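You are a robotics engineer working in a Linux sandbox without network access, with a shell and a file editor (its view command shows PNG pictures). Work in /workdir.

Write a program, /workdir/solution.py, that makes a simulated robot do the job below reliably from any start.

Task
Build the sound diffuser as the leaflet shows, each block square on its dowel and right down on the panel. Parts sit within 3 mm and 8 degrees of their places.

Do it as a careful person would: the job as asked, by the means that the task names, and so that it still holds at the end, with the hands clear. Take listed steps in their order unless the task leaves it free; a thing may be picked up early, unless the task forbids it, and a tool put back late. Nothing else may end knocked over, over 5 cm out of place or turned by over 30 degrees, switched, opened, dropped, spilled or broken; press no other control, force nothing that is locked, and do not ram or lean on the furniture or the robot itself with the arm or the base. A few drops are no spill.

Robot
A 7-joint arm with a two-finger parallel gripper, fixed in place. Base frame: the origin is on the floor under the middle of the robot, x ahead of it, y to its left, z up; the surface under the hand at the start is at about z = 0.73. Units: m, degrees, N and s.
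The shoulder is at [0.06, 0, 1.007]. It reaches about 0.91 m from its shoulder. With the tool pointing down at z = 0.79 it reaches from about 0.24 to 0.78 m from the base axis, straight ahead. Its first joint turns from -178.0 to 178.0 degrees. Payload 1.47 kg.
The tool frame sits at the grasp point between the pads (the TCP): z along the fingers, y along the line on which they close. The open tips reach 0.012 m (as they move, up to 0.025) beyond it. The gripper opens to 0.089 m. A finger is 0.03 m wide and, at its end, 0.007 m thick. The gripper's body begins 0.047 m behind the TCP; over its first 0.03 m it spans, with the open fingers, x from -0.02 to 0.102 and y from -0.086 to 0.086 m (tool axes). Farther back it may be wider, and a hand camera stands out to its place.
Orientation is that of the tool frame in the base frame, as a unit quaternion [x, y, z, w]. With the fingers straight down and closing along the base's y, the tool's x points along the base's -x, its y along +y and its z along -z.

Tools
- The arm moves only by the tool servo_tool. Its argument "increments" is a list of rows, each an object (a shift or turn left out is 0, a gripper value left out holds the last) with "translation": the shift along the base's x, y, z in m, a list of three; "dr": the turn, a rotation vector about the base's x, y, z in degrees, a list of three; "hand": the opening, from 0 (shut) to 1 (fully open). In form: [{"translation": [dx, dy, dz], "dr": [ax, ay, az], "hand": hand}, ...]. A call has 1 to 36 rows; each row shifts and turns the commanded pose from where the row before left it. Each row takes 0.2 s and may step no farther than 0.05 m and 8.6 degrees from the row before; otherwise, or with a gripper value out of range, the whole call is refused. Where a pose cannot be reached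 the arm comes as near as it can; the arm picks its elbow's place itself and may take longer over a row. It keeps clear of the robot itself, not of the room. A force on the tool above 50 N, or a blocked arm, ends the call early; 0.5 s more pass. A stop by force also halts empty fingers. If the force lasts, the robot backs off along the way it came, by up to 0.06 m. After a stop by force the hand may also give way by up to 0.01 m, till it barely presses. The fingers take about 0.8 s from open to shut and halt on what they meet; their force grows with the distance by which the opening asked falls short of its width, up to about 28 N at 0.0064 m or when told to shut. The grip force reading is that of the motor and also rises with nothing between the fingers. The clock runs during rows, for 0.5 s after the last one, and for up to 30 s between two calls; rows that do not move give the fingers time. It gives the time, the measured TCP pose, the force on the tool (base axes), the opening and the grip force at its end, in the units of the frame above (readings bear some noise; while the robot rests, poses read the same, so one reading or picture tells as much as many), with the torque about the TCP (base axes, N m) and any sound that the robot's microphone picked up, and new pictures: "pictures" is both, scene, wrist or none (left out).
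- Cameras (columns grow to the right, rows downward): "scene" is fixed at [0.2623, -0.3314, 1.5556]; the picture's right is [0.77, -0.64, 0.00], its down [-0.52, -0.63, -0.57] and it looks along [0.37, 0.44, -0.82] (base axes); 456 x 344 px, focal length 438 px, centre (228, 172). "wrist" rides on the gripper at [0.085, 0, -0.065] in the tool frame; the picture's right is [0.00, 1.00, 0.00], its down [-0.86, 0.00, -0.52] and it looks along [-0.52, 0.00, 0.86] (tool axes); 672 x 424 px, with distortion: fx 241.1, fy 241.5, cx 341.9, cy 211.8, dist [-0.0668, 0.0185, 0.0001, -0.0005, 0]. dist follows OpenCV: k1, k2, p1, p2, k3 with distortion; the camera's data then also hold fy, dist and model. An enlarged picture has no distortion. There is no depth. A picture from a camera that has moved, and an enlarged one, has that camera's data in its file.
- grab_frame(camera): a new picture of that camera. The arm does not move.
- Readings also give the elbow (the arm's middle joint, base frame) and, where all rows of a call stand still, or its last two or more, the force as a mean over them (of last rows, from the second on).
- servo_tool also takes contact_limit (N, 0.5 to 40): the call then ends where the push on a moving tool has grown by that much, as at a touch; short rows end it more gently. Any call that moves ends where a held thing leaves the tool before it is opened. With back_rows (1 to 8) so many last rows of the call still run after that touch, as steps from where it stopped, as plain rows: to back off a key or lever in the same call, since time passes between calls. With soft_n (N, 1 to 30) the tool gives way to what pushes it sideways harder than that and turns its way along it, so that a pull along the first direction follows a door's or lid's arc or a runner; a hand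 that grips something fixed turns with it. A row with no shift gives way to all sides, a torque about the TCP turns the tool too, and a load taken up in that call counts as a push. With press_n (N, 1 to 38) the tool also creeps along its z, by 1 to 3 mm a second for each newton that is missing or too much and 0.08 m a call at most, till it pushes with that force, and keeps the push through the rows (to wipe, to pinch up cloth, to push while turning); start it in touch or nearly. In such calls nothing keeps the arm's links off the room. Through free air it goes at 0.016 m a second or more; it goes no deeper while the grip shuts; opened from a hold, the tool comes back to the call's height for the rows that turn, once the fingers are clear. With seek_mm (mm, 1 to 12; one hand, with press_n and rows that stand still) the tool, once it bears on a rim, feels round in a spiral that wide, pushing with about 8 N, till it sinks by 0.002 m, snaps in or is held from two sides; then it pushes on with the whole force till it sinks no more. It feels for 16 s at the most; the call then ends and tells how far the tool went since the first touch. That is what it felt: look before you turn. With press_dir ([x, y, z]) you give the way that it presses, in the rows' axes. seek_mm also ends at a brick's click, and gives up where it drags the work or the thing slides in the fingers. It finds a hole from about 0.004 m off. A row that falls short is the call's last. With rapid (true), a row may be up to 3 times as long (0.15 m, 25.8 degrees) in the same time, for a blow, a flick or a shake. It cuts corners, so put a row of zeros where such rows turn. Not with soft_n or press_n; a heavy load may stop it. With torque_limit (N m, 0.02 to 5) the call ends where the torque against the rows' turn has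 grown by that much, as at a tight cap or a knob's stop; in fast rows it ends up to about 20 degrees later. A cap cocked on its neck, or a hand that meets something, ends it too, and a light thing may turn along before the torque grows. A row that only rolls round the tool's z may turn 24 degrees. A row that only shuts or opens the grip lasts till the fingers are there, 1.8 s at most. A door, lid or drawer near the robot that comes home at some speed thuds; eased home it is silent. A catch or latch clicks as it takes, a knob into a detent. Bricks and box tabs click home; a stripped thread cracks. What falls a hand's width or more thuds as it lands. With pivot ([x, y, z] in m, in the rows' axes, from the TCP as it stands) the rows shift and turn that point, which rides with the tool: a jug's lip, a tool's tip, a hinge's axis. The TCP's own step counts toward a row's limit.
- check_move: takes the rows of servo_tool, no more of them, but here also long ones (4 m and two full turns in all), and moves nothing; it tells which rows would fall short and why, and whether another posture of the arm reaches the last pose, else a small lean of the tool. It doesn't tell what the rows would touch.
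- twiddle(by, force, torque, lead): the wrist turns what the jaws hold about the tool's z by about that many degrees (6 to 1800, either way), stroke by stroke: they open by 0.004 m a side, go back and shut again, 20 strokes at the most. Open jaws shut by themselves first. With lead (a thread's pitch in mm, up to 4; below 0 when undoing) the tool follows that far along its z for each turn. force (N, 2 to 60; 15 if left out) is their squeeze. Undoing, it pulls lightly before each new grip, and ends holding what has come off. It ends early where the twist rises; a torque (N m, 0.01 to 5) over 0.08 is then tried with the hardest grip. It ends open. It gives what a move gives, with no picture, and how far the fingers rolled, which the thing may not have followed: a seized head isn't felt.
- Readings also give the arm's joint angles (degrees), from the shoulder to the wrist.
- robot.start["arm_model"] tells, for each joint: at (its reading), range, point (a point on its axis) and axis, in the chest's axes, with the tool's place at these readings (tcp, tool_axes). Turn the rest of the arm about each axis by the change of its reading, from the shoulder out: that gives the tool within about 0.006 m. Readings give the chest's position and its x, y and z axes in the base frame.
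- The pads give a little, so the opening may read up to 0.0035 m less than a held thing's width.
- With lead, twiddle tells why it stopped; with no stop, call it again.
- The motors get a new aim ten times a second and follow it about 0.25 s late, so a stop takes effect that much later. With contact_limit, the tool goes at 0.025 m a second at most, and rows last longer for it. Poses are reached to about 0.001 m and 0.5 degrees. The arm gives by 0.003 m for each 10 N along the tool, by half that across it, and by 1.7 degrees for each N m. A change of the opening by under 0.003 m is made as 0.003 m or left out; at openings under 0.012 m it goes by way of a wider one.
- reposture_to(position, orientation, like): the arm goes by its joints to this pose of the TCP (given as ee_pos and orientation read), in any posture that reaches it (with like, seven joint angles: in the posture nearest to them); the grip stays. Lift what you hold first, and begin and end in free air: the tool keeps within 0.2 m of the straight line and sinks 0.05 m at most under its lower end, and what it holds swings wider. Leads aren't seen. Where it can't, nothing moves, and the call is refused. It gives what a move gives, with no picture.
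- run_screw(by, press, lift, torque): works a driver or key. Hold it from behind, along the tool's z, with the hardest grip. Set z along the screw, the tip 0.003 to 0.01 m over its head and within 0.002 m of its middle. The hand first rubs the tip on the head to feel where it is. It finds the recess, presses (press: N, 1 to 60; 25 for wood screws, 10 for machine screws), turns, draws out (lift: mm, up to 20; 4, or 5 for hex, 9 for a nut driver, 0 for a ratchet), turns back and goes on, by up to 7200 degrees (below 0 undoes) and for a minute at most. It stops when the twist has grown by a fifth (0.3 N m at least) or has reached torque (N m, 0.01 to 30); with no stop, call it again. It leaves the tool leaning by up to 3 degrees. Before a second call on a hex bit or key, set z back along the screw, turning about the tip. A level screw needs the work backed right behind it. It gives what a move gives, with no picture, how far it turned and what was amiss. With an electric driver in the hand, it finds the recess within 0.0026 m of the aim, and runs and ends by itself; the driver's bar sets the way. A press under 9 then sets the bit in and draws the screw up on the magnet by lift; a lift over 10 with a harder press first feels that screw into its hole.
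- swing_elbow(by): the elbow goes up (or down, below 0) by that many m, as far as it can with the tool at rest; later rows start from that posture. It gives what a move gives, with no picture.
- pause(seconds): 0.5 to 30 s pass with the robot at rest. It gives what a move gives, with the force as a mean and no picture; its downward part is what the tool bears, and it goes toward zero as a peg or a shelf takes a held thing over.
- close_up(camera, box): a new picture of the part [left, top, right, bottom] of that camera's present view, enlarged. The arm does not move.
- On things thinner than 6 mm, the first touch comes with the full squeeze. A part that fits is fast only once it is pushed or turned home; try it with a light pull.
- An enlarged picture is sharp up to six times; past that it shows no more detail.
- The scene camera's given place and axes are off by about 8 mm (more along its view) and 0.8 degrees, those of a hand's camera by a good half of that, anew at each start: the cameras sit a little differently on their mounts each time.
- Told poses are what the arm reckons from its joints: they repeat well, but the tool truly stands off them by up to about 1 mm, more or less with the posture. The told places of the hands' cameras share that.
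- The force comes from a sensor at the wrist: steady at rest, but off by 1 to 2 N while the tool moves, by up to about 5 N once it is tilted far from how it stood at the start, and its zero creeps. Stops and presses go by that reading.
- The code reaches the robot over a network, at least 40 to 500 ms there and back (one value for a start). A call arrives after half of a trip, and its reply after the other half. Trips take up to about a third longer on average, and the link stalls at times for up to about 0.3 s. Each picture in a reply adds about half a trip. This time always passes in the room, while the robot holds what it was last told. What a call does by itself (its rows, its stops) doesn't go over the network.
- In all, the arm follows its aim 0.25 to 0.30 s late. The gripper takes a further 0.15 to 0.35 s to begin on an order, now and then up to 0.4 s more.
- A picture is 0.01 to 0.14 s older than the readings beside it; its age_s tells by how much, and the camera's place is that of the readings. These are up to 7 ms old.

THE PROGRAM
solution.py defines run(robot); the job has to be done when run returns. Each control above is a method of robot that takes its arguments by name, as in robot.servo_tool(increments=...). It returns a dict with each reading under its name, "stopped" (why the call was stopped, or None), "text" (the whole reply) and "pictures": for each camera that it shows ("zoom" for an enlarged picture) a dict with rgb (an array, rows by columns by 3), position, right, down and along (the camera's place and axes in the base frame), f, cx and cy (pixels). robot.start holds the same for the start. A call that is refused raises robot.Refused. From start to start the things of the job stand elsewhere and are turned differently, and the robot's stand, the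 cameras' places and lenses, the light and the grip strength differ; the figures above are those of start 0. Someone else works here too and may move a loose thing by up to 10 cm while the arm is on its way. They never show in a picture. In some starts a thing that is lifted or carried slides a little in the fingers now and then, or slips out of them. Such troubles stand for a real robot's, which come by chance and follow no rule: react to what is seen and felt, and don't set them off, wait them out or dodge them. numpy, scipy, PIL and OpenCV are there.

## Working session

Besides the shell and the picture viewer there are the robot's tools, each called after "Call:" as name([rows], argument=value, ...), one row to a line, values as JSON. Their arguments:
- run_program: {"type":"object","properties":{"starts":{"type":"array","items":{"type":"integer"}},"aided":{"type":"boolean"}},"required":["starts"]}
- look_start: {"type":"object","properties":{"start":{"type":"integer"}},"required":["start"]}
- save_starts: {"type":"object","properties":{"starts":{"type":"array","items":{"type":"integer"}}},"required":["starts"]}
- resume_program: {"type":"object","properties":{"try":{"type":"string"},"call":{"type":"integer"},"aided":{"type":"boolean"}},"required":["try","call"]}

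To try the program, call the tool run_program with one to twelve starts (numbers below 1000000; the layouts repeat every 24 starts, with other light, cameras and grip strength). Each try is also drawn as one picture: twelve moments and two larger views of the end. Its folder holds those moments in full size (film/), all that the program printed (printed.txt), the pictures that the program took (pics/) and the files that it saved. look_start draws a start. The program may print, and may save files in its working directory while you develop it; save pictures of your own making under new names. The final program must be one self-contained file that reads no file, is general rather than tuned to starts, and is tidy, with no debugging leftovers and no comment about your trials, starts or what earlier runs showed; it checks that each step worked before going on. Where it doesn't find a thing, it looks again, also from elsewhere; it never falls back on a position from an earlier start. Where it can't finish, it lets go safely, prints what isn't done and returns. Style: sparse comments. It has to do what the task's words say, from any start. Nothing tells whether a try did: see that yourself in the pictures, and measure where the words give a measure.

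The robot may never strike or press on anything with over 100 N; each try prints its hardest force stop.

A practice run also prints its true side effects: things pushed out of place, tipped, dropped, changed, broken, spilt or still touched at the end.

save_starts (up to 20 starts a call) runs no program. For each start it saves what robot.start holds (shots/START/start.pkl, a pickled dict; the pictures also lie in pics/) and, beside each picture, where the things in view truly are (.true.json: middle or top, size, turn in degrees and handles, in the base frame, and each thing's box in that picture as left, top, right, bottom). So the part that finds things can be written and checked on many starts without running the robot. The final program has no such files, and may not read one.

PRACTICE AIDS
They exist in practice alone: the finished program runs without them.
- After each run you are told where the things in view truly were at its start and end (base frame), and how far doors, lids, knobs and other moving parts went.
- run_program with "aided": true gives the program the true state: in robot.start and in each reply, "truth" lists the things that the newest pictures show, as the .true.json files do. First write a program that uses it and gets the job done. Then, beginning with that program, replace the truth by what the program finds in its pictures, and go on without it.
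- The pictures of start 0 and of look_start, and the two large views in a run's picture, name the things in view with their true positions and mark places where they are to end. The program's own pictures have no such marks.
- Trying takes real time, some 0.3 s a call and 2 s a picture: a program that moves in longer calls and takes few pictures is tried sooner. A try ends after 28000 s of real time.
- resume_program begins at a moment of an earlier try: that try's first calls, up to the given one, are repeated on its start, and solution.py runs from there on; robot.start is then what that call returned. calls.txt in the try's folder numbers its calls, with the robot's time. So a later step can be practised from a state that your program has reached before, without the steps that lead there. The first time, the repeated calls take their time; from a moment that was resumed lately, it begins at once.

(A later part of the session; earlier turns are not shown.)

```bash
cd /workdir; cat src/a_geom.py src/b_view.py
```

```text
"""Builds the sound diffuser: reads the leaflet's plan, then sets the blocks on their dowels, shortest first."""
import collections
import functools
import itertools

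import cv2
import numpy as np
from scipy.optimize import least_squares, linear_sum_assignment
from scipy.spatial.transform import Rotation

SIDE = 0.038
HEIGHT = {'cream': 0.025, 'orange': 0.045, 'teal': 0.065, 'brown': 0.085}  # in the leaflet's order
BOARD = np.array([0.224, 0.200, 0.022])
STRIP = (-0.1075, -0.0835, 0.096)  # the red label: near edge, far edge, half width
PITCH, GRID_SHIFT, DOWEL = 0.040, 0.012, 0.015
TABLE_Z = 0.73
BLOCK_ROUND, BOARD_BEVEL = 0.0007, 0.0008
UP = np.array([0.0, 0.0, 1.0])
DEG = np.pi / 180


# ---------------------------------------------------------------- geometry

def pose(R=np.eye(3), t=(0, 0, 0)):
    T = np.eye(4)
    T[:3, :3], T[:3, 3] = R, t
    return T


def turn(axis, degrees):
    return Rotation.from_euler(axis, degrees, degrees=True).as_matrix()


def level(x, y, z, yaw):
    return pose(turn('z', yaw), (x, y, z))


def shifted(T, by):
    return pose(T[:3, :3], T[:3, 3] + by)


def twist(x):
    return pose(Rotation.from_rotvec(x[3:]).as_matrix(), x[:3])


def untwist(T):
    return np.r_[T[:3, 3], Rotation.from_matrix(T[:3, :3]).as_rotvec()]


def inv(T):
    return pose(T[:3, :3].T, -T[:3, :3].T @ T[:3, 3])


def between(start, end, part):
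    return start @ twist(untwist(inv(start) @ end) * part)


def apply(T, points):
    return np.asarray(points, float) @ T[:3, :3].T + T[:3, 3]


def unit(v):
    return v / np.maximum(np.linalg.norm(v, axis=-1, keepdims=True), 1e-12)


def yaw_of(T):
    return np.arctan2(T[1, 0], T[0, 0]) / DEG


def wrap(degrees, period=360):
    return (degrees + period / 2) % period - period / 2


def spread(mm, degrees):
    """Standard deviations of a pose."""
    return np.r_[np.ones(3) * mm / 1000, np.ones(3) * degrees * DEG]


SIGNS = np.array(list(itertools.product((-1, 1), repeat=3)))


class Box:
    """A cuboid with its pose at its middle."""

    def __init__(self, T, size, name=None):
        self.T, self.size, self.name = T, np.array(size, float), name

    @property
    def at(self):
        return self.T[:3, 3]

    def corners(self, grow=0.0):
        return apply(self.T, SIGNS * (self.size / 2 + grow))

    def moved(self, T):
        return Box(T, self.size, self.name)

    def distance(self, points):
        q = np.abs(apply(inv(self.T), points)) - self.size / 2
        return np.linalg.norm(np.maximum(q, 0), axis=-1) + np.minimum(q.max(-1), 0)

    def hides(self, eye, points, grow=0.0):
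        """Whether the box lies between the eye and each point."""
        back = inv(self.T)
        o = apply(back, eye)
        d = apply(back, points) - o
        d = np.where(np.abs(d) < 1e-9, 1e-9, d)
        half = self.size / 2 + grow
        a, b = (-half - o) / d, (half - o) / d
        enter, leave = np.minimum(a, b).max(-1), np.maximum(a, b).min(-1)
        return (enter < leave) & (enter < 1) & (leave > 0)


def block(name, T):
    return Box(T, (SIDE, SIDE, HEIGHT[name]), name)


def board(panel):
    """A panel's pose is that of the middle of its face, with x away from the red label."""
    return Box(panel @ pose(t=(0, 0, -BOARD[2] / 2)), BOARD, 'panel')


def dowel_foot(cell):
    """Rows count from the far edge, columns from the left, as on the leaflet."""
    return np.array([GRID_SHIFT + (1.5 - cell[0]) * PITCH, (1.5 - cell[1]) * PITCH, 0.0])


def seated(panel, cell, name):
    return block(name, panel @ pose(t=dowel_foot(cell) + UP * HEIGHT[name] / 2))


# ---------------------------------------------------------------- pictures and edge fitting

def told_pose(picture):
    axes = np.array([picture['right'], picture['down'], picture['along']]).T
    return pose(Rotation.from_matrix(axes).as_matrix(), picture['position'])


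class View:
    """An undistorted picture, with the camera's corrected pose."""

    def __init__(self, picture, correction=np.eye(4)):
        self.rgb = picture['rgb'].astype(np.float32)
        self.shape = self.rgb.shape[:2]
        self.f = picture['f']
        self.centre = np.array([picture['cx'], picture['cy']]) - 0.5
        self.told = told_pose(picture)
        self.T = self.told @ correction

    @property
    def eye(self):
        return self.T[:3, 3]

    def project(self, points):
        q = (np.asarray(points) - self.eye) @ self.T[:3, :3]
        return q[..., :2] / np.maximum(q[..., 2:], 1e-3) * self.f + self.centre

    def on_plane(self, uv, z):
        q = (np.asarray(uv, float) - self.centre) / self.f
        rays = np.concatenate([q, np.ones_like(q[..., :1])], -1) @ self.T[:3, :3].T
        return self.eye + rays * (z - self.eye[2]) / np.minimum(rays[..., 2:], -1e-3)

    def contains(self, uv, margin=0):
        return ((uv >= margin) & (uv <= np.array(self.shape[::-1]) - 1 - margin)).all(-1)


def sample(image, uv):
    """Interpolated values at a two-dimensional array of pixel places; 0 outside."""
    return cv2.remap(image, np.ascontiguousarray(uv, np.float32), None, cv2.INTER_LINEAR)


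def box_edges(box, eye, radius, spacing, creases=False):
    """Points on the outline of a rounded box, in its frame, with the way along the edge and the way outward."""
    o = apply(inv(box.T), eye)
    half = box.size / 2 - radius
    found = []
    for k, si, sj in itertools.product(range(3), (-1, 1), (-1, 1)):
        i, j = (k + 1) % 3, (k + 2) % 3
        faces = int(si * o[i] > box.size[i] / 2) + int(sj * o[j] > box.size[j] / 2)
        if faces == 0 or faces == 2 and not creases:
            continue
        n = max(3, int(box.size[k] / spacing))
        p, along, out = np.zeros((3, n, 3))
        p[:, i], p[:, j], p[:, k] = si * half[i], sj * half[j], np.linspace(-1, 1, n) * (half[k] - 0.003)
        along[:, k], out[:, i], out[:, j] = 1, si, sj
        if faces == 1:
            across = unit(np.cross(along, p - o))
            out = across * np.sign((across * out).sum(1, keepdims=True))
        found.append((p + radius * unit(out), along, unit(out), np.full(n, faces == 2)))
    return [np.concatenate(part) for part in zip(*found)]


def panel_edges(panel, view, label):
    """Points on the rim of the panel's face and of its label; outward leads from white to dark."""
    p, along, out, _ = box_edges(board(panel), view.eye, 0.0, 0.005, creases=True)
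    p = p - UP * (BOARD[2] / 2 + BOARD_BEVEL)
    rim = (p[:, 2] > -0.003) & (along[:, 2] == 0)
    # A narrow strip of a side face cannot be told from the rim.
    top, foot = view.project(apply(panel, p)), view.project(apply(panel, p - UP * BOARD[2]))
    way = unit(view.project(apply(panel, p + along * 1e-3)) - top)
    side = np.abs((foot - top)[:, 0] * way[:, 1] - (foot - top)[:, 1] * way[:, 0])
    facing = ((apply(inv(panel), view.eye) - p) * np.sign(p) * (along == 0))[:, :2].sum(1) > 0
    rim &= ~(facing & (side > 0.6) & (side < 5))
    parts = [(p[rim], along[rim], out[rim], np.where(facing, 1.2, 0.6)[rim])]
    near, far, half = STRIP
    sides = (((near, -half), (near, half), (1, 0)), ((far, -half), (far, half), (-1, 0)))
    for a, b, way in sides if label else ():
        p = np.linspace(np.r_[a, 0], np.r_[b, 0], 40)[1:-1]
        parts.append((p, np.tile((0, 1, 0), (len(p), 1)), np.tile(np.r_[way, 0], (len(p), 1)), np.full(len(p), 0.9)))
    return [np.concatenate(part) for part in zip(*parts)]


STEP = 0.5  # px between the samples of a profile


def profiles(view, image, T, p, along, out, reach):
    """The image across each edge point, running outward; also the points' pixels and normals."""
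    uv = view.project(apply(T, p))
    tangent = unit(view.project(apply(T, p + along * 1e-4)) - uv)
    normal = np.c_[tangent[:, 1], -tangent[:, 0]]
    normal *= np.sign(((view.project(apply(T, p + out * 1e-4)) - uv) * normal).sum(1, keepdims=True))
    s = np.arange(-round((reach + 3) / STEP), round((reach + 3) / STEP) + 1) * STEP
    line = uv[:, None] + normal[:, None] * s[:, None]
    values = np.mean([sample(image, line + tangent[:, None] * k) for k in (-3, -1.5, 0, 1.5, 3)], 0)
    return values, s, uv, normal, view.contains(line[:, 0], 3) & view.contains(line[:, -1], 3)


def slope(values, sigma=1.0):
    """Change per pixel along each profile."""
    x = np.arange(-6, 7) * STEP
    kernel = x * np.exp(-x ** 2 / (2 * sigma ** 2))
    return cv2.filter2D(values, -1, (kernel / (kernel @ x))[None], borderType=cv2.BORDER_REPLICATE)


def peaks(response, s, reach, allowed=True):
    """Place and height of each row's best peak within reach."""
    inner = response[:, 1:-1]
    top = (inner >= response[:, :-2]) & (inner > response[:, 2:]) & ((np.abs(s) <= reach) & allowed)[..., 1:-1]
    worth = np.where(top, inner * (1 - 0.4 * (s[1:-1] / reach) ** 2), 0)
    k = worth.argmax(1) + 1
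    a, b, c = (response[np.arange(len(k)), k + d] for d in (-1, 0, 1))
    return s[k] + STEP * (a - c) / np.minimum(2 * (a - 2 * b + c), -1e-9), np.where(worth.max(1) > 0, b, 0)


def solve_pose(view, T, p, pixel, normal, noise, prior, sigma):
    """Robust fit of a pose to edge points. Returns it, its information matrix and the misses in pixels."""
    for _ in range(8):
        to_camera = inv(view.T) @ T
        q = apply(to_camera, p)
        miss = ((q[:, :2] / q[:, 2:] * view.f + view.centre - pixel) * normal).sum(1)
        g = np.c_[normal, -(normal * q[:, :2]).sum(1) / q[:, 2]] * view.f / q[:, 2:] @ to_camera[:3, :3]
        J = np.c_[g, np.cross(p, g)]
        scale = max(0.4, 2 * np.median(np.abs(miss))) if len(p) else 1
        w = 1 / noise ** 2 / (1 + (miss / scale) ** 2)
        info = J.T @ (J * w[:, None])
        off = untwist(inv(prior) @ T)
        T = T @ twist(-np.linalg.solve(info + np.diag(sigma ** -2.0), J.T @ (w * miss) + off / sigma ** 2))
    return T, info, miss


def visible(view, points, boxes, grow=0.002):
    seen = np.ones(len(points), bool)
    for box in boxes:
        seen &= ~box.hides(view.eye, points, grow)
    return seen


def fit_panel(view, prior, sigma, in_front=(), slack=0.004):
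    """Returns the panel's pose, its information matrix, and the share of the edges in sight that agree."""
    image = (view.rgb[..., 1:].mean(2) / 255) ** 1.8
    T, info, share = prior, np.zeros((6, 6)), 0.0
    first = slack * view.f / np.linalg.norm(prior[:3, 3] - view.eye)
    for reach in np.geomspace(max(first, 2.5), 2.5, 4):
        p, along, out, noise = panel_edges(T, view, label=reach < 6)
        values, s, uv, normal, ok = profiles(view, image, T, p, along, out, reach)
        ok &= visible(view, apply(T, p), in_front)
        offset, height = peaks(-slope(values), s, reach)
        good = ok & (height > 0.06 * values.max(1)) & (values.max(1) > 0.45 * np.percentile(values.max(1), 80))
        if good.sum() < 15:
            return prior, np.zeros((6, 6)), 0.0
        pixel = uv + normal * offset[:, None]
        T, info, miss = solve_pose(view, T, p[good], pixel[good], normal[good], noise[good], prior, sigma)
        share = (np.abs(miss) < 0.8).sum() / max(ok.sum(), 40)
    fit_panel.last = (pixel[good], miss, p[good], out[good], normal[good])
    return T, info, share


def white_of(view):
    """The colour of the white things in the picture: the panel and the leaflet."""
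    small = cv2.resize(view.rgb, None, fx=0.25, fy=0.25, interpolation=cv2.INTER_AREA).reshape(-1, 3)
    return np.median(small[small[:, 2] >= np.percentile(small[:, 2], 95)], axis=0)


def find_panel(view, z, near=None):
    """Matches the panel's white margin and red label to the picture. Returns the pose and a match from 0 to 1."""
    cell, pad = 0.003, 58
    x, y, radius = (0.62, 0.1, 0.55) if near is None else (*near[:2, 3], 0.03)
    span = np.arange(-int(radius / cell) - pad, int(radius / cell) + pad + 1) * cell
    xs, ys = np.meshgrid(x + span, y + span, indexing='ij')
    image = cv2.GaussianBlur(view.rgb / white_of(view).astype(np.float32), (0, 0), 1)
    r, g, b = np.moveaxis(sample(image, view.project(np.dstack([xs, ys, np.full_like(xs, z)]))), 2, 0)
    maps = np.dstack([np.clip((b - 0.35) / 0.3, 0, 1), np.clip((r - 2 * g + b) / (r + 0.05) * 3 - 0.3, 0, 1)])
    grid = np.stack(np.meshgrid(*[np.arange(-pad, pad + 1) * cell] * 2, indexing='ij'), -1)
    best = (0.0, None)
    for yaw in np.arange(-180, 180, 3) if near is None else yaw_of(near) + np.arange(-3, 4, 1.5):
        u, v = np.moveaxis(grid @ turn('z', yaw)[:2, :2], 2, 0)
        outside = np.maximum(np.abs(u) - BOARD[0] / 2, np.abs(v) - BOARD[1] / 2)
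        margin = (outside < 0) & (outside > -0.015) & (u > STRIP[1])
        around = (outside > 0) & (outside < 0.015)
        label = (u > STRIP[0]) & (u < STRIP[1]) & (np.abs(v) < STRIP[2])
        template = np.dstack([0.7 * (margin / margin.sum() - around / around.sum()), 0.3 * label / label.sum()])
        _, match, _, (j, i) = cv2.minMaxLoc(cv2.matchTemplate(maps, template.astype(np.float32), cv2.TM_CCORR))
        if best[1] is None or match > best[0]:
            best = match, level(xs[i + pad, 0], ys[0, j + pad], z, yaw)
    return best[1], best[0]


def sight_panel(view, near):
    """Fits the panel where its pose is known only to a centimetre or two."""
    guess = max((find_panel(view, near[2, 3] + dz, near) for dz in (0, -0.007, 0.007, -0.014, 0.014)), key=lambda g: g[1])
    return fit_panel(view, guess[0], spread(20, 2), slack=0.005)


def calibrate(sightings, panel, height_mm):
    """The camera's correction and the panel's pose, from (told camera pose, panel as seen, information)."""
    weights = [np.linalg.inv(np.linalg.cholesky(np.linalg.inv(info + np.diag(spread(20, 2) ** -2.0))
                                                + np.diag(spread(0.4, 0.1) ** 2))) for _, _, info in sightings]

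    def misses(x):
        back = inv(panel @ twist(x[6:]))
        seen = [w @ untwist(back @ told @ twist(x[:6]) @ T) for (told, T, _), w in zip(sightings, weights)]
        return np.concatenate(seen + [x[:6] / spread(np.array([5, 5, 10]), 0.5),
                                      x[6:] / spread(np.array([30, 30, height_mm]), np.array([0.2, 0.2, 10]))])

    x = least_squares(misses, np.zeros(12), x_scale=1e-3, loss='soft_l1', f_scale=2).x
    calibrate.last = [untwist(inv(panel @ twist(x[6:])) @ told @ twist(x[:6]) @ T) for told, T, w in sightings]
    return twist(x[:6]), panel @ twist(x[6:])
```

```bash
cd /workdir; cat src/c_colour.py src/d_blocks.py src/e_arm.py
```

```text
# ---------------------------------------------------------------- colours and the leaflet

# Typical shades against the panel's white: log(r/g), log(g/b), log(g).
PALETTE = {
    'cream': [(0.08, 0.18, 0.0), (0.13, 0.23, -0.7), (0.17, 0.29, -1.4)],
    'orange': [(0.43, 0.43, -0.45), (0.50, 0.65, -0.9), (0.56, 0.95, -1.2), (0.55, 0.58, -2.0)],
    'teal': [(-0.50, 0.0, -0.5), (-0.68, 0.0, -1.3), (-0.35, 0.02, -2.0), (-0.17, 0.05, -2.0)],
    'brown': [(0.20, 0.12, -1.0), (0.33, 0.25, -1.4), (0.38, 0.32, -2.0), (0.22, 0.14, -2.2)],
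    'mat': [(-0.04, -0.11, -1.1), (-0.01, -0.06, -1.8)],
    'table': [(-0.21, 0.12, -0.6), (-0.18, 0.13, -1.2)],
    'white': [(0.0, 0.01, 0.0), (0.04, 0.06, -0.7)],
    'red': [(1.3, -0.05, -1.6), (0.7, -0.07, -0.8), (0.25, -0.08, -0.2)],
    'black': [(0.02, 0.02, -2.2)],
}
KIND = {name: k for k, name in enumerate(PALETTE)}
ALIKE = {'cream': ['cream', 'orange'], 'orange': ['orange', 'brown'], 'teal': ['teal', 'table', 'black'],
         'brown': ['brown', 'black', 'orange', 'cream']}  # what a block may look like in deep shade or glare


def shades(rgb, white):
    r, g, b = np.moveaxis(np.log(cv2.GaussianBlur(rgb, (0, 0), 1) / white + 0.03), 2, 0)
    return np.dstack([r - g, g - b, g]).astype(np.float32)


def classify(shade):
    """The index in PALETTE of each pixel's colour."""
    weights = np.float32([1, 1, 0.15])
    samples = np.concatenate(list(PALETTE.values())).astype(np.float32) * weights
    kinds = np.repeat(np.arange(len(PALETTE)), [len(v) for v in PALETTE.values()])
    return kinds[(shade * weights @ samples.T - (samples ** 2).sum(1) / 2).argmax(-1)]


def quads(mask):
    """The four-cornered patches of a mask, with their corners clockwise."""
    for contour in cv2.findContours(mask, cv2.RETR_LIST, cv2.CHAIN_APPROX_SIMPLE)[0]:
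        hull = cv2.convexHull(contour)
        corners = cv2.approxPolyDP(hull, 0.04 * cv2.arcLength(hull, True), True)
        if len(corners) == 4 and cv2.contourArea(contour) > max(900, 0.85 * cv2.contourArea(hull)):
            yield corners[:, 0].astype(np.float32)


def read_plan(view, white):
    """The leaflet's view from above as {cell: colour}: a 4 by 4 grid with the red label below it."""
    shade = shades(view.rgb, white)
    kinds = classify(shade)
    square = np.float32([(0, 0), (4, 0), (4, 4), (0, 4)])
    inside = np.float32(list(itertools.product(np.linspace(0.25, 0.75, 6), repeat=2)))
    below = np.float32(list(itertools.product(np.linspace(0.2, 3.8, 12), np.linspace(4.1, 5.0, 10))))

    def values(image, points, warp):
        u, v = cv2.perspectiveTransform(points[None], warp)[0].round().astype(int).T
        return image[v.clip(0, view.shape[0] - 1), u.clip(0, view.shape[1] - 1)]

    for limit in np.arange(0.12, 0.36, 0.03):
        mask = (np.hypot(shade[..., 0], shade[..., 1]) > limit) & (kinds != KIND['red'])
        mask = cv2.morphologyEx(mask.astype(np.uint8), cv2.MORPH_CLOSE, np.ones((3, 3)))
        for corners, k in itertools.product(quads(cv2.morphologyEx(mask, cv2.MORPH_OPEN, np.ones((5, 5)))), range(4)):
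            warp = cv2.getPerspectiveTransform(square, np.roll(corners, k, 0))
            votes = {cell: np.bincount(values(kinds, inside + np.float32(cell[::-1]), warp), minlength=4)[:4]
                     for cell in itertools.product(range(4), repeat=2)}
            plan = {cell: list(HEIGHT)[v.argmax()] for cell, v in votes.items() if v.max() > 0.75 * len(inside)}
            labelled = (values(kinds, below, warp) == KIND['red']).mean() > 0.15
            if labelled and sorted(plan.values()) == sorted(list(HEIGHT) * 4):
                read_plan.last = np.roll(corners, k, 0), limit
                return plan
    return None

# ---------------------------------------------------------------- finding blocks

EDGES = np.array([(a, b) for a, b in itertools.combinations(range(8), 2) if (SIGNS[a] != SIGNS[b]).sum() == 1])
MIDDLES = SIGNS[EDGES].mean(1)
FLANKS = np.cross(np.diff(SIGNS[EDGES], axis=1)[:, 0], MIDDLES) / 2  # which way round each face runs along an edge
FLAT = spread(np.array([4, 4, 0]), np.array([0, 0, 12]))


def outline_sums(view, running, poses, size):
    """For many poses of a box: the sum of an image within its outline, from its running sums along the rows."""
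    uv = view.project(SIGNS * size / 2 @ poses[:, :3, :3].transpose(0, 2, 1) + poses[:, None, :3, 3])
    eye = (view.eye - poses[:, :3, 3])[:, None] @ poses[:, :3, :3]
    sense = ((eye * MIDDLES > size / 2) * MIDDLES * FLANKS).sum(-1)
    a, b = uv[:, EDGES[:, 0]], uv[:, EDGES[:, 1]]
    line = (a[:, :, None] + (b - a)[:, :, None] * np.linspace(0.05, 0.95, 10)[:, None]).reshape(len(poses), -1, 2)
    middle = np.dstack([np.broadcast_to(uv[..., :1].mean(1), line.shape[:2]), line[..., 1]])
    ends = [sample(running, (q - (0.5, 0)).clip((-1, -1), (view.shape[1] - 1, view.shape[0]))) for q in (line, middle)]
    return (sense * (b - a)[..., 1] * (ends[0] - ends[1]).reshape(len(poses), -1, 10).mean(2)).sum(1)


def outline(view, box, grow=0.0):
    return cv2.convexHull(view.project(box.corners(grow)).astype(np.float32))


def paint(view, boxes, grow=0.0):
    mask = np.zeros(view.shape, np.uint8)
    for box in boxes:
        if ((box.corners(grow) - view.eye) @ view.T[:3, 2]).min() > 0.005:
            cv2.fillConvexPoly(mask, (outline(view, box, grow) * 8).astype(np.int32), 1, shift=3)
    return mask > 0


def in_front_of(view, box, others):
    """The boxes that may hide a part of this one."""
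    points = np.r_[box.corners(), apply(box.T, MIDDLES * box.size / 2)]
    return [other for other in others if other.hides(view.eye, points).any()]


class Evidence:
    """What some views say for and against one more block of a colour, given the boxes that are known."""

    def __init__(self, views, name, known, near=None):
        self.views, self.name, self.size = views, name, np.array([SIDE, SIDE, HEIGHT[name]])
        self.known, self.mine, self.running = known, [], []
        for view in views:
            mine = view.kinds == KIND[name]
            weight = np.where(mine, 1.0, np.where(view.kinds < len(HEIGHT), -0.25 if near is None else -1.0, -1.0))
            weight[mine & paint(view, [b for b in known if b.name == name], 0.001) | view.hidden] = 0
            weight[view.kinds == KIND['black']] = 0
            if near is None:
                weight[(weight == -0.25) & paint(view, [b for b in known if b.name in HEIGHT])] = 0
            else:
                weight[paint(view, in_front_of(view, near, known), 0.001)] = 0
            self.mine.append(np.float32(weight > 0))
            self.running.append([np.float32(w.cumsum(1)) for w in (weight, weight > 0, weight != 0)])

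    def sums(self, poses, which, grow=0.0):
        return sum(outline_sums(v, r[which], poses, self.size + 2 * grow) for v, r in zip(self.views, self.running))

    def merit(self, poses):
        """How well the colour fills each outline, less how far it spills over."""
        area, wider = self.sums(poses, 2), self.sums(poses, 2, 0.005)
        spill = (self.sums(poses, 1, 0.005) - self.sums(poses, 1)) / np.maximum(wider - area, 50)
        least = sum(0.6 * SIDE * min(self.size) * (v.f / np.linalg.norm(poses[:, :3, 3] - v.eye, axis=1)) ** 2
                    for v in self.views) / len(self.views)
        return self.sums(poses, 0) / np.maximum(area, least) - spill

    def refine(self, T, sigma=FLAT, rounds=7, count=120):
        """Random search for the best pose near T; sigma is in the base's axes."""
        random = np.random.default_rng(0)
        for k in range(rounds):
            steps = random.normal(size=(count, 6)) * sigma * 0.12 ** (k / rounds)
            steps[0] = 0
            poses = np.tile(T, (count, 1, 1))
            poses[:, :3, :3] = Rotation.from_rotvec(steps[:, 3:]).as_matrix() @ T[:3, :3]
            poses[:, :3, 3] += steps[:, :3]
            T = poses[self.sums(poses, 0).argmax()]
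        return T

    def search(self, poses):
        """The best of many poses, refined, and its merit."""
        likely = np.zeros(len(poses), bool)
        for view, mine in zip(self.views, self.mine):
            uv = view.project(poses[:, :3, 3])
            u, v = uv[view.contains(uv)].round().astype(int).T
            likely[view.contains(uv)] |= cv2.blur(mine, (15, 15))[v, u] > 0.3
        poses = poses[likely]
        for box in self.known:
            poses = poses[box.distance(poses[:, :3, 3]) > 0.7 * min(self.size) / 2]
        if not len(poses):
            return None, 0.0
        merits = np.concatenate([self.merit(poses[k:k + 2000]) for k in range(0, len(poses), 2000)])
        T = self.refine(poses[merits.argmax()])
        return T, self.merit(T[None])[0]


def support(views, box, others):
    """The share of a block's outline that is in plain sight, and the share of that which has its colour."""
    best = seen = agree = 0
    for view in views:
        mask = paint(view, [box], -0.001) & ~view.hidden & (view.kinds != KIND['black']) & ~paint(view, in_front_of(view, box, others))
        best = max(best, mask.sum() / max(cv2.contourArea(outline(view, box, -0.001)), 1))
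        seen += mask.sum()
        agree += (view.kinds[mask] == KIND[box.name]).sum()
    return best, agree / max(seen, 1)


def fit_block(view, box, sigma, in_front=(), slack=0.003):
    """Fits a block to its edges; sigma is in its own axes. Returns it and the share of the edges that agree."""
    image = np.dstack([view.rgb, np.isin(view.kinds, [KIND[name] for name in ALIKE[box.name]])]).astype(np.float32)
    T, share = box.T, 0.0
    scale = view.f / np.linalg.norm(box.at - view.eye)
    for reach in np.geomspace(max(slack * scale, 2.5), max(0.0005 * scale, 2), 4):
        p, along, out, crease = box_edges(box.moved(T), view.eye, BLOCK_ROUND, 0.002, creases=True)
        values, s, uv, normal, ok = profiles(view, image, T, p, along, out, reach)
        ok &= visible(view, apply(T, p), in_front, 0.0)
        change = np.linalg.norm(slope(values[..., :3]), axis=2) / (cv2.blur(values[..., :3].mean(2), (9, 1)) + 20)
        offset, height = peaks(change, s, reach, np.roll(cv2.blur(values[..., 3], (7, 1)), 6, 1) > 0.4)
        good = ok & (height > 0.025)
        if good.sum() < 12:
            return box, 0.0
        pixel = uv + normal * offset[:, None]
        noise = np.where(crease, 0.0015, 0.0006) * scale
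        T, _, miss = solve_pose(view, T, p[good], pixel[good], normal[good], noise[good], box.T, sigma)
        share = ((np.abs(miss) < max(0.0004 * scale, 0.8)) & ~crease[good]).sum() / max((ok & ~crease).sum(), 30)
    fit_block.last = (pixel[good], miss, crease[good])
    return box.moved(T), share

# ---------------------------------------------------------------- the arm

OPENING = 0.0889
SHOULDER = np.array([0.06, 0.0, 1.007])


class Setback(Exception):
    """A step that did not work; the job goes on from a fresh look."""


def tool_axes(yaw, lean):
    """Fingers down with the camera on the far side, the tips leaning away from the robot."""
    return turn('z', yaw) @ turn('y', -lean) @ turn('x', 180)


def tip_reach(width):
    return 0.025 - 0.013 * (max(width - 0.02, 0) / 0.069) ** 2


def gripper(width):
    """The gripper as boxes in the tool frame."""
    def span(x, y, z):
        return Box(pose(t=np.mean([x, y, z], 1)), np.abs(np.diff([x, y, z])[:, 0]))

    tip, half = tip_reach(width), width / 2
    parts = [span((-0.028, 0.028), (-0.051, 0.051), (-0.15, -0.047)), span((-0.055, -0.028), (-0.02, 0.02), (-0.12, -0.08))]
    for side in (-1, 1):
        joint = np.array([0, side * (half + 0.009), tip - 0.046])
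        elbow = np.array([0, side * (0.047 + 0.7 * half), np.interp(width, (0.038, 0.06, 0.089), (-0.048, -0.054, -0.070))])
        slant = np.arctan2(*(elbow - joint)[:0:-1]) / DEG
        parts += [span((-0.015, 0.015), side * (half + np.array([0, 0.007])), (tip - 0.010, tip)),
                  span((-0.015, 0.015), side * (half + np.array([0, 0.014])), (-0.047, tip - 0.009)),
                  Box(pose(turn('x', slant), (joint + elbow) / 2), (0.014, np.linalg.norm(elbow - joint) + 0.01, 0.012))]
    return parts


CAMERA = Box(pose(t=(0.091, 0, -0.077)), (0.034, 0.028, 0.036))


def skin(boxes, spacing=0.006):
    """Points on the surfaces of boxes."""
    points = []
    for box in boxes:
        grid = np.stack(np.meshgrid(*[np.linspace(-1, 1, int(s / spacing) + 2) for s in box.size]), -1).reshape(-1, 3)
        points.append(apply(box.T, grid[np.abs(grid).max(1) == 1] * box.size / 2))
    return np.concatenate(points)


@functools.lru_cache(None)
def gripper_skin(width):
    points = skin(gripper(width) + [CAMERA])
    return points[points[:, 2] > -0.1]


def clearance(points, boxes):
    low, high = points.min(0) - 0.03, points.max(0) + 0.03
    near = [b for b in boxes if (b.corners().max(0) > low).all() and (b.corners().min(0) < high).all()]
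    return min([0.03] + [b.distance(points).min() for b in near])


def stretch(T):
    """How far the arm has to stretch for a tool pose; it manages about 0.635."""
    v = T[:3, 3] - 0.247 * T[:3, 2] - SHOULDER
    along = v @ T[:3, 2]
    return np.hypot(np.linalg.norm(v - along * T[:3, 2]) - 0.076, along)


class Arm:
    """Keeps the measured pose T and the commanded pose aim, to which the rows add."""

    def __init__(self, robot):
        self.robot = robot
        self.note(robot.start)
        self.aim = self.T
        self.mount = inv(self.T) @ told_pose(robot.start['pictures']['wrist'])

    def note(self, reply):
        self.T = pose(Rotation.from_quat(reply['orientation']).as_matrix(), reply['ee_pos'])
        self.width, self.reply = reply['width'], reply
        return reply['stopped']

    def move(self, target, step=0.04, width=None, **options):
        """Goes straight to a pose. Returns why it was stopped, if it was."""
        start = self.aim
        shift = target[:3, 3] - start[:3, 3]
        swing = Rotation.from_matrix(target[:3, :3] @ start[:3, :3].T).as_rotvec(degrees=True)
        n = max(1, int(np.ceil(max(np.linalg.norm(shift) / step, np.linalg.norm(swing) / 7))))
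        rows = [{'translation': (shift / n).tolist(), 'dr': (swing / n).tolist()} for _ in range(n)] + [{}, {}]
        if width is not None:
            rows[0]['hand'] = min(1.0, width / OPENING)
        for k in range(0, len(rows), 36):
            stopped = self.note(self.robot.servo_tool(increments=rows[k:k + 36], **options))
            if stopped:
                part = (self.T - start)[:3, 3] @ shift / max(shift @ shift, 1e-9)
                self.aim = between(start, target, part) if "row's line" in stopped else self.T
                return stopped
        # The commanded pose creeps away from the sum of the rows; the readings scatter about it.
        self.aim = target if options else between(target, self.T, 0.25)
        return None

    def settle(self):
        """Waits till the joints, which stick and slip, have come to rest."""
        for _ in range(4):
            before = self.T
            self.note(self.robot.pause(seconds=0.5))
            if np.linalg.norm((self.T - before)[:3, 3]) < 0.0002:
                return

    def jaws(self, width):
        self.note(self.robot.servo_tool(increments=[{'hand': min(1.0, width / OPENING)}, {}]))

    def reposture(self, T):
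        quaternion = Rotation.from_matrix(T[:3, :3]).as_quat().tolist()
        self.note(self.robot.reposture_to(position=T[:3, 3].tolist(), orientation=quaternion, like=[8, 0, 0, 90, 0, 60, 0]))
        self.aim = T

    def picture(self, box=(0, 0, 672, 424)):
        return self.robot.close_up(camera='wrist', box=list(box))['pictures']['zoom']
```

```bash
cd /workdir; cat src/f_job.py; cat dev/debug.py; cat build.sh
```

```text
# ---------------------------------------------------------------- the job

OVERVIEW = pose(tool_axes(0, 20), (0.56, 0.08, 1.05))
CELLS = list(itertools.product(range(4), repeat=2))
RELEASE = 0.046
HELD = spread(np.array([2, 0.7, 2]), np.array([0.3, 2, 0.3]))  # the pads fix all but a slide along them
PROBES = [np.zeros(3)] * 2 + [turn('z', a) @ (r, 0, 0) for r in (0.001, 0.0018) for a in (180, 0, 90, 270)]
Grip = collections.namedtuple('Grip', 'T width cost')


class Job:
    def __init__(self, robot):
        self.arm = Arm(robot)
        self.correction = np.eye(4)
        self.white = self.panel = self.tray = self.leaflet = self.plan = None
        self.loose, self.placed = [], []
        self.held = None  # a block, with its pose in the tool frame

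    # ------------------------------------------------------------ looking

    def look(self, box=(0, 0, 672, 424)):
        view = View(self.arm.picture(box), self.correction)
        if self.white is None:
            self.white = white_of(view)
        view.kinds = classify(shades(view.rgb, self.white))
        view.hand = [part.moved(self.arm.T @ part.T) for part in gripper(self.arm.width)]
        view.hidden = paint(view, view.hand, 0.003)
        return view

    def look_at(self, points):
        """An enlarged view of these points."""
        q = apply(inv(self.arm.T @ self.arm.mount @ self.correction), points)
        uv = q[:, :2] / np.maximum(q[:, 2:], 0.01) * 241 + (342, 212)
        half = np.clip(((uv.max(0) - uv.min(0)) / (672, 424)).max() / 2, 1 / 12, 0.5) * np.array([672, 424])
        middle = np.clip((uv.max(0) + uv.min(0)) / 2, half, (672, 424) - half)
        return self.look(np.r_[middle - half, middle + half].round().astype(int).tolist())

    def viewpoint(self, target, distance, yaw=0, lean=15):
        """The tool pose that has the target a little above the middle of the picture."""
        R = tool_axes(yaw, lean)
        camera = pose(R) @ self.arm.mount
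        return pose(R, target - apply(camera, unit(np.array([0, -0.25, 1])) * distance))

    def feel(self, target, **options):
        """Moves to a pose, and tells whether something stopped the arm."""
        stopped = self.arm.move(target, **options)
        if self.held and (self.arm.width < 0.02 or 'left the tool' in (stopped or '')):
            self.held = None
            raise Setback('a block slipped out of the fingers')
        return stopped

    def go(self, target, **options):
        if self.feel(target, **options):
            raise Setback('the arm met something')

    def rise(self, z, step=0.02):
        if z > self.arm.aim[2, 3]:
            self.go(shifted(self.arm.aim, UP * (z - self.arm.aim[2, 3])), step=step)

    # ------------------------------------------------------------ what stands where

    @property
    def floor(self):
        return self.panel[2, 3] - BOARD[2]

    def built(self):
        return [seated(self.panel, cell, self.plan[cell]) for cell in self.placed]

    def things(self):
        return self.loose + self.built() + [board(self.panel)]

    def obstacles(self, but=None):
        dowels = [Box(self.panel @ pose(t=dowel_foot(cell) + UP * DOWEL / 2), (0.008, 0.008, DOWEL))
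                  for cell in CELLS if cell not in self.placed]
        tray = Box(pose(t=(0.6, 0, self.floor - 0.05)), (2, 2, 0.1))
        return [box for box in self.things() if box is not but] + dowels + [tray, self.leaflet]

    def find_panel(self):
        for shift in ((0, 0, 0), (0, 0.15, 0), (0, -0.15, 0), (0.05, 0, 0.05)):
            self.go(shifted(OVERVIEW, shift))
            view = self.look()
            panel, match = find_panel(view, TABLE_Z + 0.03 if self.panel is None else self.panel[2, 3])
            if match > 0.35:
                return panel
        raise Setback('the panel was not found')

    def calibrate(self):
        """Finds the panel and the camera's true place on the hand from several views of the panel."""
        self.arm.reposture(OVERVIEW)
        self.correction = np.eye(4)
        panel = first = self.find_panel()
        sightings = []
        for yaw, lean, distance in ((0, 15, 0.38), (50, 15, 0.27), (0, 0, 0.25), (-50, 15, 0.27), (0, 35, 0.27), (0, 15, 0.22)):
            self.go(self.viewpoint(panel[:3, 3], distance, yaw, lean))
            view = self.look_at(board(panel).corners(0.025))
            T, info, share = sight_panel(view, panel)
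            if share > 0.6:
                sightings.append((view.told, inv(view.T) @ T, info))
                self.correction, panel = calibrate(sightings, first, 10)
        misses = [np.linalg.norm((told @ self.correction @ T - panel)[:3, 3]) for told, T, _ in sightings]
        if len(misses) < 5 or max(misses) > 0.004:
            raise Setback('the views of the panel do not agree')
        first[2, 3] = self.touch(panel)
        self.correction, panel = calibrate(sightings, first, 0.2)
        self.panel = level(*panel[:3, 3], yaw_of(panel))
        self.leaflet = Box(panel @ pose(turn('y', 30), (0.15, 0, -0.03)) @ pose(t=(0.02, 0, 0.2)), (0.04, 0.6, 0.4))

    def touch(self, panel):
        """The height of the panel's face, felt beside the dowels."""
        T = panel @ pose(tool_axes(0, 0), (-0.085, 0, tip_reach(SIDE)))
        self.go(shifted(T, UP * 0.12), width=SIDE)
        self.go(shifted(T, UP * 0.035), step=0.02)
        if not self.feel(shifted(T, -UP * 0.012), step=0.002, contact_limit=3) or self.arm.T[2, 3] > T[2, 3] + 0.009:
            raise Setback('the panel could not be felt')
        z = self.arm.T[2, 3] - tip_reach(SIDE)
        self.rise(z + 0.15)
        return z

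    def read_leaflet(self):
        for shift in ((0, -0.06, 0.24), (0, 0.02, 0.26), (0.02, -0.14, 0.22), (-0.03, 0.1, 0.3)):
            self.go(pose(tool_axes(0, 35), self.panel[:3, 3] + shift))
            for box in ((160, 0, 540, 240), (0, 0, 672, 424)):
                self.plan = read_plan(self.look(box), self.white)
                if self.plan:
                    return
        raise Setback('the plan on the leaflet could not be read')

    def resting_poses(self, name):
        grid = np.array(list(itertools.product(np.arange(-0.25, 0.14, 0.008), np.arange(-0.5, 0.5, 0.008), (0, 22, 45, 67))))
        poses = np.tile(np.eye(4), (len(grid), 1, 1))
        poses[:, :3, :3] = turn('z', grid[:, 2:])
        poses[:, :2, 3] = grid[:, :2] + self.leaflet.at[:2] - (0.267, 0)
        poses[:, 2, 3] = self.floor + HEIGHT[name] / 2
        return poses[board(self.panel).distance(poses[:, :3, 3]) > 0.01]

    def update(self, views):
        """Keeps the loose blocks that the views confirm or cannot see, and adds those that are new."""
        things = self.things()
        backing = [support(views, box, [b for b in things if b is not box]) for box in self.loose]
        unseen = [box for box, (seen, _) in zip(self.loose, backing) if seen < 0.4]
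        self.loose = [box for box, (seen, agree) in zip(self.loose, backing) if seen < 0.4 or agree > 0.6]
        for name in reversed(HEIGHT):
            while True:
                mine = [box for box in self.loose + self.built() + [self.held] if box and box.name == name]
                doubted = [box for box in mine if box in unseen]
                if len(mine) - len(doubted) >= 4:
                    break
                T, merit = Evidence(views, name, self.things()).search(self.resting_poses(name))
                if merit < 0.4:
                    break
                seen, agree = support(views, block(name, T), self.things())
                if agree < 0.65 or seen < (0.3 if len(mine) < 4 else 0.7):
                    break
                if len(mine) >= 4:
                    self.loose.remove(min(doubted, key=lambda box: np.linalg.norm(box.at - T[:3, 3])))
                self.loose.append(block(name, T))

    def refine(self, views, box):
        """Measures a loose block anew. Returns how well its edges fit."""
        others = [b for b in self.things() if b is not box]
        box.T = Evidence(views, box.name, others, near=box).refine(box.T)
        view = min(views, key=lambda v: np.linalg.norm(v.eye[:2] - box.at[:2]))
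        fitted, share = fit_block(view, box, spread(np.array([3, 3, 0.01]), np.array([0.01, 0.01, 8])), others + view.hand)
        if share > 0.5:
            box.T = fitted.T
        return share

    def survey(self):
        views = []
        for side in (0.2, 0, -0.2):
            self.go(pose(tool_axes(0, 20), self.panel[:3, 3] + (-0.09, side, 0.24)), width=OPENING)
            views.append(self.look())
        self.update(views)
        for box in self.loose:
            self.refine(views, box)

    # ------------------------------------------------------------ picking

    def seat_pose(self, hold, cell, name):
        """The tool pose that seats a block with this pose in the tool frame, and how cramped it is."""
        options = []
        for quarter in (0, 90, -90, 180):
            T = seated(self.panel, cell, name).T @ pose(turn('z', quarter)) @ inv(hold)
            room = clearance(apply(T, gripper_skin(RELEASE)), self.obstacles())
            strain = max(stretch(T), stretch(shifted(T, UP * 0.09)))
            options.append((abs(yaw_of(T)) / 45 + 3000 * max(0, 0.003 - room) + 1000 * max(0, strain - 0.63), T))
            if options[-1][0] < 1:
                break
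        return min(options, key=lambda option: option[0])[::-1]

    def choose_grip(self, box, cell):
        obstacles = self.obstacles(but=box)
        top = box.at + UP * HEIGHT[box.name] / 2
        best = None
        for quarter, lean, depth in itertools.product(range(0, 360, 90), range(4, 41, 4), (0.026, 0.021, 0.0165, 0.013)):
            yaw = wrap(yaw_of(box.T) + quarter)
            R, a = tool_axes(yaw, lean), lean * DEG
            tip = top + turn('z', yaw) @ (depth * np.tan(a) / 2, 0, 0.015 * np.sin(a) - depth)
            T = pose(R, tip - tip_reach(SIDE) * R[:, 2])
            cost = abs(yaw) / 45 + lean / 12 + 0.02 / depth + 100 * max(0, 0.017 - depth)
            cost += 1000 * max(0, max(stretch(T), stretch(shifted(T, UP * 0.09))) - 0.63)
            if abs(yaw) > 125 or best and cost > best.cost:
                continue
            room = {w: clearance(apply(T, gripper_skin(w)), obstacles) for w in (SIDE, 0.05, 0.06)}
            cramp, width = min((1000 * max(0, 0.004 - min(room[w], room[SIDE])) + (0.06 - w) * 30, w) for w in (0.05, 0.06))
            if not best or cost + cramp < best.cost:
                cost += cramp + self.seat_pose(inv(T) @ level(*box.at, yaw), cell, box.name)[1]
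                if not best or cost < best.cost:
                    best = Grip(T, width, cost)
        return best

    def travel(self, target, width=None):
        """Goes over everything in the way to above the target pose."""
        points = gripper_skin(round(max(self.arm.width, width or 0), 2))
        if self.held:
            points = np.r_[points, skin([self.held])]
        start, boxes = self.arm.aim, [box for box in self.obstacles() if box is not self.leaflet]
        swing = untwist(inv(start) @ target)
        z = max(target[2, 3], min(start[2, 3], 0.8))
        for part in np.linspace(0, 1, 2 + int(np.linalg.norm(swing[:3]) / 0.02 + np.linalg.norm(swing[3:]) / 0.2)):
            T = start @ twist(swing * part)
            while z < 1.05 and clearance(apply(shifted(T, UP * (z - T[2, 3])), points), boxes) < 0.008:
                z += 0.005
        over = [shifted(T, UP * max(0, z - T[2, 3])) for T in (start, target)]
        if z > start[2, 3]:
            self.go(over[0], step=0.02)
        self.go(over[1], width=width)

    def pick(self, box, cell):
        """Takes a block after a last look from right above it."""
        for _ in range(5):
            grip = self.choose_grip(box, cell)
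            above = shifted(grip.T, UP * max(0.06, self.floor + 0.125 - grip.T[2, 3]))
            self.travel(above, grip.width)
            view = self.look()
            self.update([view])
            if box not in self.loose:
                return False
            for other in self.loose:
                if other is not box and np.linalg.norm(other.at - box.at) < 0.12:
                    self.refine([view], other)
            share = self.refine([view], box)
            grip = self.choose_grip(box, cell)
            if share > 0.5 and np.linalg.norm((grip.T - self.arm.T)[:2, 3]) < 0.02:
                break
        else:
            raise Setback(f'no clear view of a {box.name} block')
        self.go(shifted(grip.T, UP * (self.arm.T[2, 3] - grip.T[2, 3])), width=grip.width)
        self.go(grip.T, step=0.01, contact_limit=6)
        self.arm.jaws(0)
        if abs(self.arm.width - SIDE) > 0.0035:
            self.arm.jaws(grip.width)
            raise Setback(f'the fingers did not close on the {box.name} block')
        self.loose.remove(box)
        hold = inv(self.arm.T) @ level(*box.at, yaw_of(grip.T))
        pitch = np.arctan2(hold[2, 0], hold[0, 0]) / DEG
        self.held = block(box.name, pose(turn('y', -pitch) @ turn('x', 180), hold[:3, 3] * (1, 0, 1)))
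        return True

    # ------------------------------------------------------------ placing

    def measure_hold(self):
        """Looks at the block in the fingers, which may have slid along the pads."""
        guess = self.held.moved(self.arm.T @ self.held.T)
        view = self.look_at(guess.corners(0.015))
        fitted, share = fit_block(view, guess, HELD, view.hand, slack=0.002)
        if share < 0.85:
            pads = self.arm.T @ pose(t=(0, 0, tip_reach(SIDE) - 0.008))
            for x, z, pitch in itertools.product((0, -0.004, 0.004), (0, 0.004, 0.008, -0.004), (0, -6, 6, -12, 12, -20, 20)):
                slid = guess.moved(pads @ pose(turn('y', pitch), (x, 0, z)) @ inv(pads) @ guess.T)
                other = fit_block(view, slid, HELD, view.hand, slack=0.004)
                if other[1] > share + 0.05:
                    fitted, share = other
                if share > 0.9:
                    break
        if share < 0.55:
            raise Setback('the block in the fingers cannot be made out')
        self.held = self.held.moved(inv(self.arm.T) @ fitted.T)
        return share

    def measure_panel(self):
        view = self.look()
        in_front = view.hand + self.loose + self.built() + ([self.held.moved(self.arm.T @ self.held.T)] if self.held else [])
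        T, _, share = fit_panel(view, self.panel, spread(np.array([3, 3, 1]), np.array([0.1, 0.1, 2])), in_front)
        if share < 0.5:
            raise Setback('the panel is not where it was')
        self.panel = level(*T[:2, 3], self.panel[2, 3], yaw_of(T))
        return T

    def place(self, cell):
        name = self.held.name
        around = [HEIGHT[self.plan[c]] for c in self.placed if max(abs(c[0] - cell[0]), abs(c[1] - cell[1])) == 1]
        hover = max(around + [DOWEL]) + 0.008
        target = shifted(self.seat_pose(self.held.T, cell, name)[0], UP * hover)
        self.travel(shifted(target, UP * 0.012))
        self.measure_hold()
        self.go(shifted(self.seat_pose(self.held.T, cell, name)[0], UP * hover), step=0.015, contact_limit=5)
        for offset in PROBES:
            self.arm.settle()
            self.measure_hold()
            seat = self.measure_panel() @ inv(self.panel) @ self.seat_pose(self.held.T, cell, name)[0]
            seat = shifted(seat, offset)
            self.go(shifted(seat, UP * (hover - 0.003)))
            stopped = around and self.feel(shifted(seat, UP * (DOWEL + 0.004)), step=0.004, contact_limit=4)
            stopped = stopped or self.feel(shifted(seat, -UP * 0.004), step=0.001, contact_limit=9)
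            if stopped and abs(self.arm.T[2, 3] - seat[2, 3]) < 0.003:
                break
            self.rise(seat[2, 3] + hover, step=0.01)
        else:
            raise Setback(f'the {name} block does not go on its dowel')
        self.held = None
        self.placed.append(cell)
        self.arm.jaws(RELEASE)
        self.rise(self.arm.aim[2, 3] + 0.04, step=0.01)

    # ------------------------------------------------------------ the whole

    def recover(self):
        if self.held:
            raise RuntimeError('held')
        self.rise(self.floor + 0.2)
        self.survey()

    def next_step(self):
        name = next(name for name in HEIGHT if any(self.plan[c] == name for c in CELLS if c not in self.placed))
        cell = next(c for c in CELLS if self.plan[c] == name and c not in self.placed)
        blocks = [box for box in self.loose if box.name == name]
        if not blocks:
            raise Setback(f'no {name} block was found')
        box = max(blocks, key=lambda b: np.linalg.norm(b.at[:2]))
        if self.pick(box, cell):
            self.place(cell)

    def build(self):
        self.calibrate()
        self.read_leaflet()
        self.survey()
        setbacks = 0
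        while len(self.placed) < len(CELLS) and setbacks < 5:
            try:
                self.next_step()
            except Setback:
                setbacks += 1
                self.recover()
        self.rise(self.floor + 0.22)
        self.go(OVERVIEW)


def run(robot):
    Job(robot).build()


# ---- dev-only logging
import sys as _sys, pickle as _pickle, time as _time, traceback as _tb
np.set_printoptions(suppress=True, linewidth=220, precision=2)
_LOG = []
_J = [None]
def _mm(x): return np.r_[x[:3] * 1e3, x[3:] / DEG]
def _wrap(cls, name, after=None, before=None):
    f = getattr(cls, name) if cls else globals()[name]
    def g(*a, **k):
        b = before(*a, **k) if before else None
        r = f(*a, **k)
        if after: after(r, b, *a, **k)
        return r
    g.__dict__ = f.__dict__
    if cls: setattr(cls, name, g)
    else: globals()[name] = g
class _Robot:
    def __init__(s, r): s.r = r; s.start = r.start; s.Refused = r.Refused; s.n = 0; s.truth = r.start.get('truth')
    def __getattr__(s, name):
        def f(**k):
            s.n += 1
            r = getattr(s.r, name)(**k)
            if name == 'close_up': s.truth = r.get('truth')
            return r
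        return f
def _amove(r, b, s, *t, **k):
    e = _mm(np.r_[s.T[:3, 3] - t[-1][:3, 3], Rotation.from_matrix(s.T[:3, :3] @ t[-1][:3, :3].T).as_rotvec()])
    j = s.reply
    print(f'  [{s.robot.n}] t{j["time"]} move', (t[-1][:3, 3] * 1e3).round(1), 'err', e, 'J', [round(x) for x in j['joint angles']], 'F', j['force'], 'w', j['width'], r or '', 'CL' if 'contact_limit' in k else '')
_wrap(Arm, 'move', _amove)
_wrap(Arm, 'jaws', lambda r, b, s, w: print(f'  [{s.robot.n}] jaws', w, s.width, s.reply['gripper_force'], s.reply['force']))
def _apic(r, b, s, *a):
    j = _J[0]; fr = _sys._getframe(2); tag = []
    while fr and len(tag) < 2:
        if fr.f_code.co_name not in ('g', 'look', 'look_at'): tag.append(fr.f_code.co_name)
        fr = fr.f_back
    p = dict(r); p['rgb'] = cv2.imencode('.png', r['rgb'], [cv2.IMWRITE_PNG_COMPRESSION, 1])[1]
    bx = lambda b: (b.name, b.T.copy())
    _LOG.append(dict(n=s.robot.n, tag=tag[0], up=tag[1], pic=p, T=s.T, width=s.width, X=j.correction, white=j.white, panel=j.panel, truth=s.robot.truth, mount=s.mount,
                     loose=[bx(b) for b in j.loose], placed=list(j.placed), plan=j.plan, held=j.held and bx(j.held)))
    print(f'  [{s.robot.n}] picture #{len(_LOG) - 1}', tag[0])
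_wrap(Arm, 'picture', _apic)
def _ahold(r, b, s, *a, **k):
    if s.held: print('    hold change', _mm(untwist(inv(b) @ s.held.T)), 'share', r)
_wrap(Job, 'measure_hold', _ahold, lambda s, *a, **k: s.held.T)
_wrap(None, 'fit_panel', lambda r, b, v, prior, *a, **k: print('    panel change', _mm(untwist(inv(prior) @ r[0])), 'share', round(r[2], 2)))
_wrap(Job, 'calibrate', lambda r, b, s: print('CAL', _mm(untwist(s.correction)), _mm(untwist(s.panel))))
def _agrip(g, b, s, box, *a, **k):
    if g: print('    grip', box.name, (box.at * 1e3).round(1), 'yaw', round(yaw_of(g.T), 1), 'lean', round(np.arccos(-g.T[2, 2]) / DEG), 'depth', round(1e3 * (box.corners()[:, 2].max() - apply(g.T, [[x, 0, tip_reach(SIDE)] for x in (-.015, .015)])[:, 2].min()), 1), 'w', g.width, 'cost', round(g.cost, 2))
_wrap(Job, 'choose_grip', _agrip)
_wrap(Job, 'update', lambda r, b, s, *a, **k: print('    update', len(b), '->', len(s.loose), 'gone', [(x.name, x.at.round(3).tolist()) for x in b if x not in s.loose], 'new', [(x.name, x.at.round(3).tolist()) for x in s.loose if x not in b]), lambda s, *a, **k: list(s.loose))
_wrap(Job, 'refine', lambda r, b, s, v, box, *a: (r < .6 or np.linalg.norm(box.at - b[:3, 3]) > .003) and print('    refine', box.name, box.at.round(3), _mm(untwist(inv(b) @ box.T)), r), lambda s, v, box, *a: box.T)
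_wrap(Job, 'place', lambda r, b, s, c: print('PLACED', c, s.plan[c], 'cpu', round(_time.process_time(), 1)), lambda s, c: print('PLACE', c))
_wrap(Job, '__init__', lambda r, b, s, robot: _J.__setitem__(0, s))
_si = Setback.__init__
def _sinit(s, *a): print('SETBACK', *a); _si(s, *a)
Setback.__init__ = _sinit
_run = run
def run(robot):
    _sys.stdout = open('out.txt', 'w')
    try:
        _run(_Robot(robot))
    except Exception:
        _tb.print_exc(file=_sys.stdout)
    finally:
        _pickle.dump(_LOG, open('log.pkl', 'wb')); _sys.stdout.close(); _sys.stdout = _sys.__stdout__
        print(*[l for l in open('out.txt') if l.startswith(('SETBACK', 'Not', 'Done'))][:8], 'placed', len(_J[0].placed), sep='')
_wrap(Job, 'touch', lambda r, b, s, p: print('TOUCH', r * 1e3, 'vision', p[2, 3] * 1e3))
#!/bin/sh
cd /workdir
cat src/*.py > solution.py
[ "$1" = final ] || cat dev/debug.py $1 >> solution.py
python3 -c "import ast;ast.parse(open('solution.py').read())"
```

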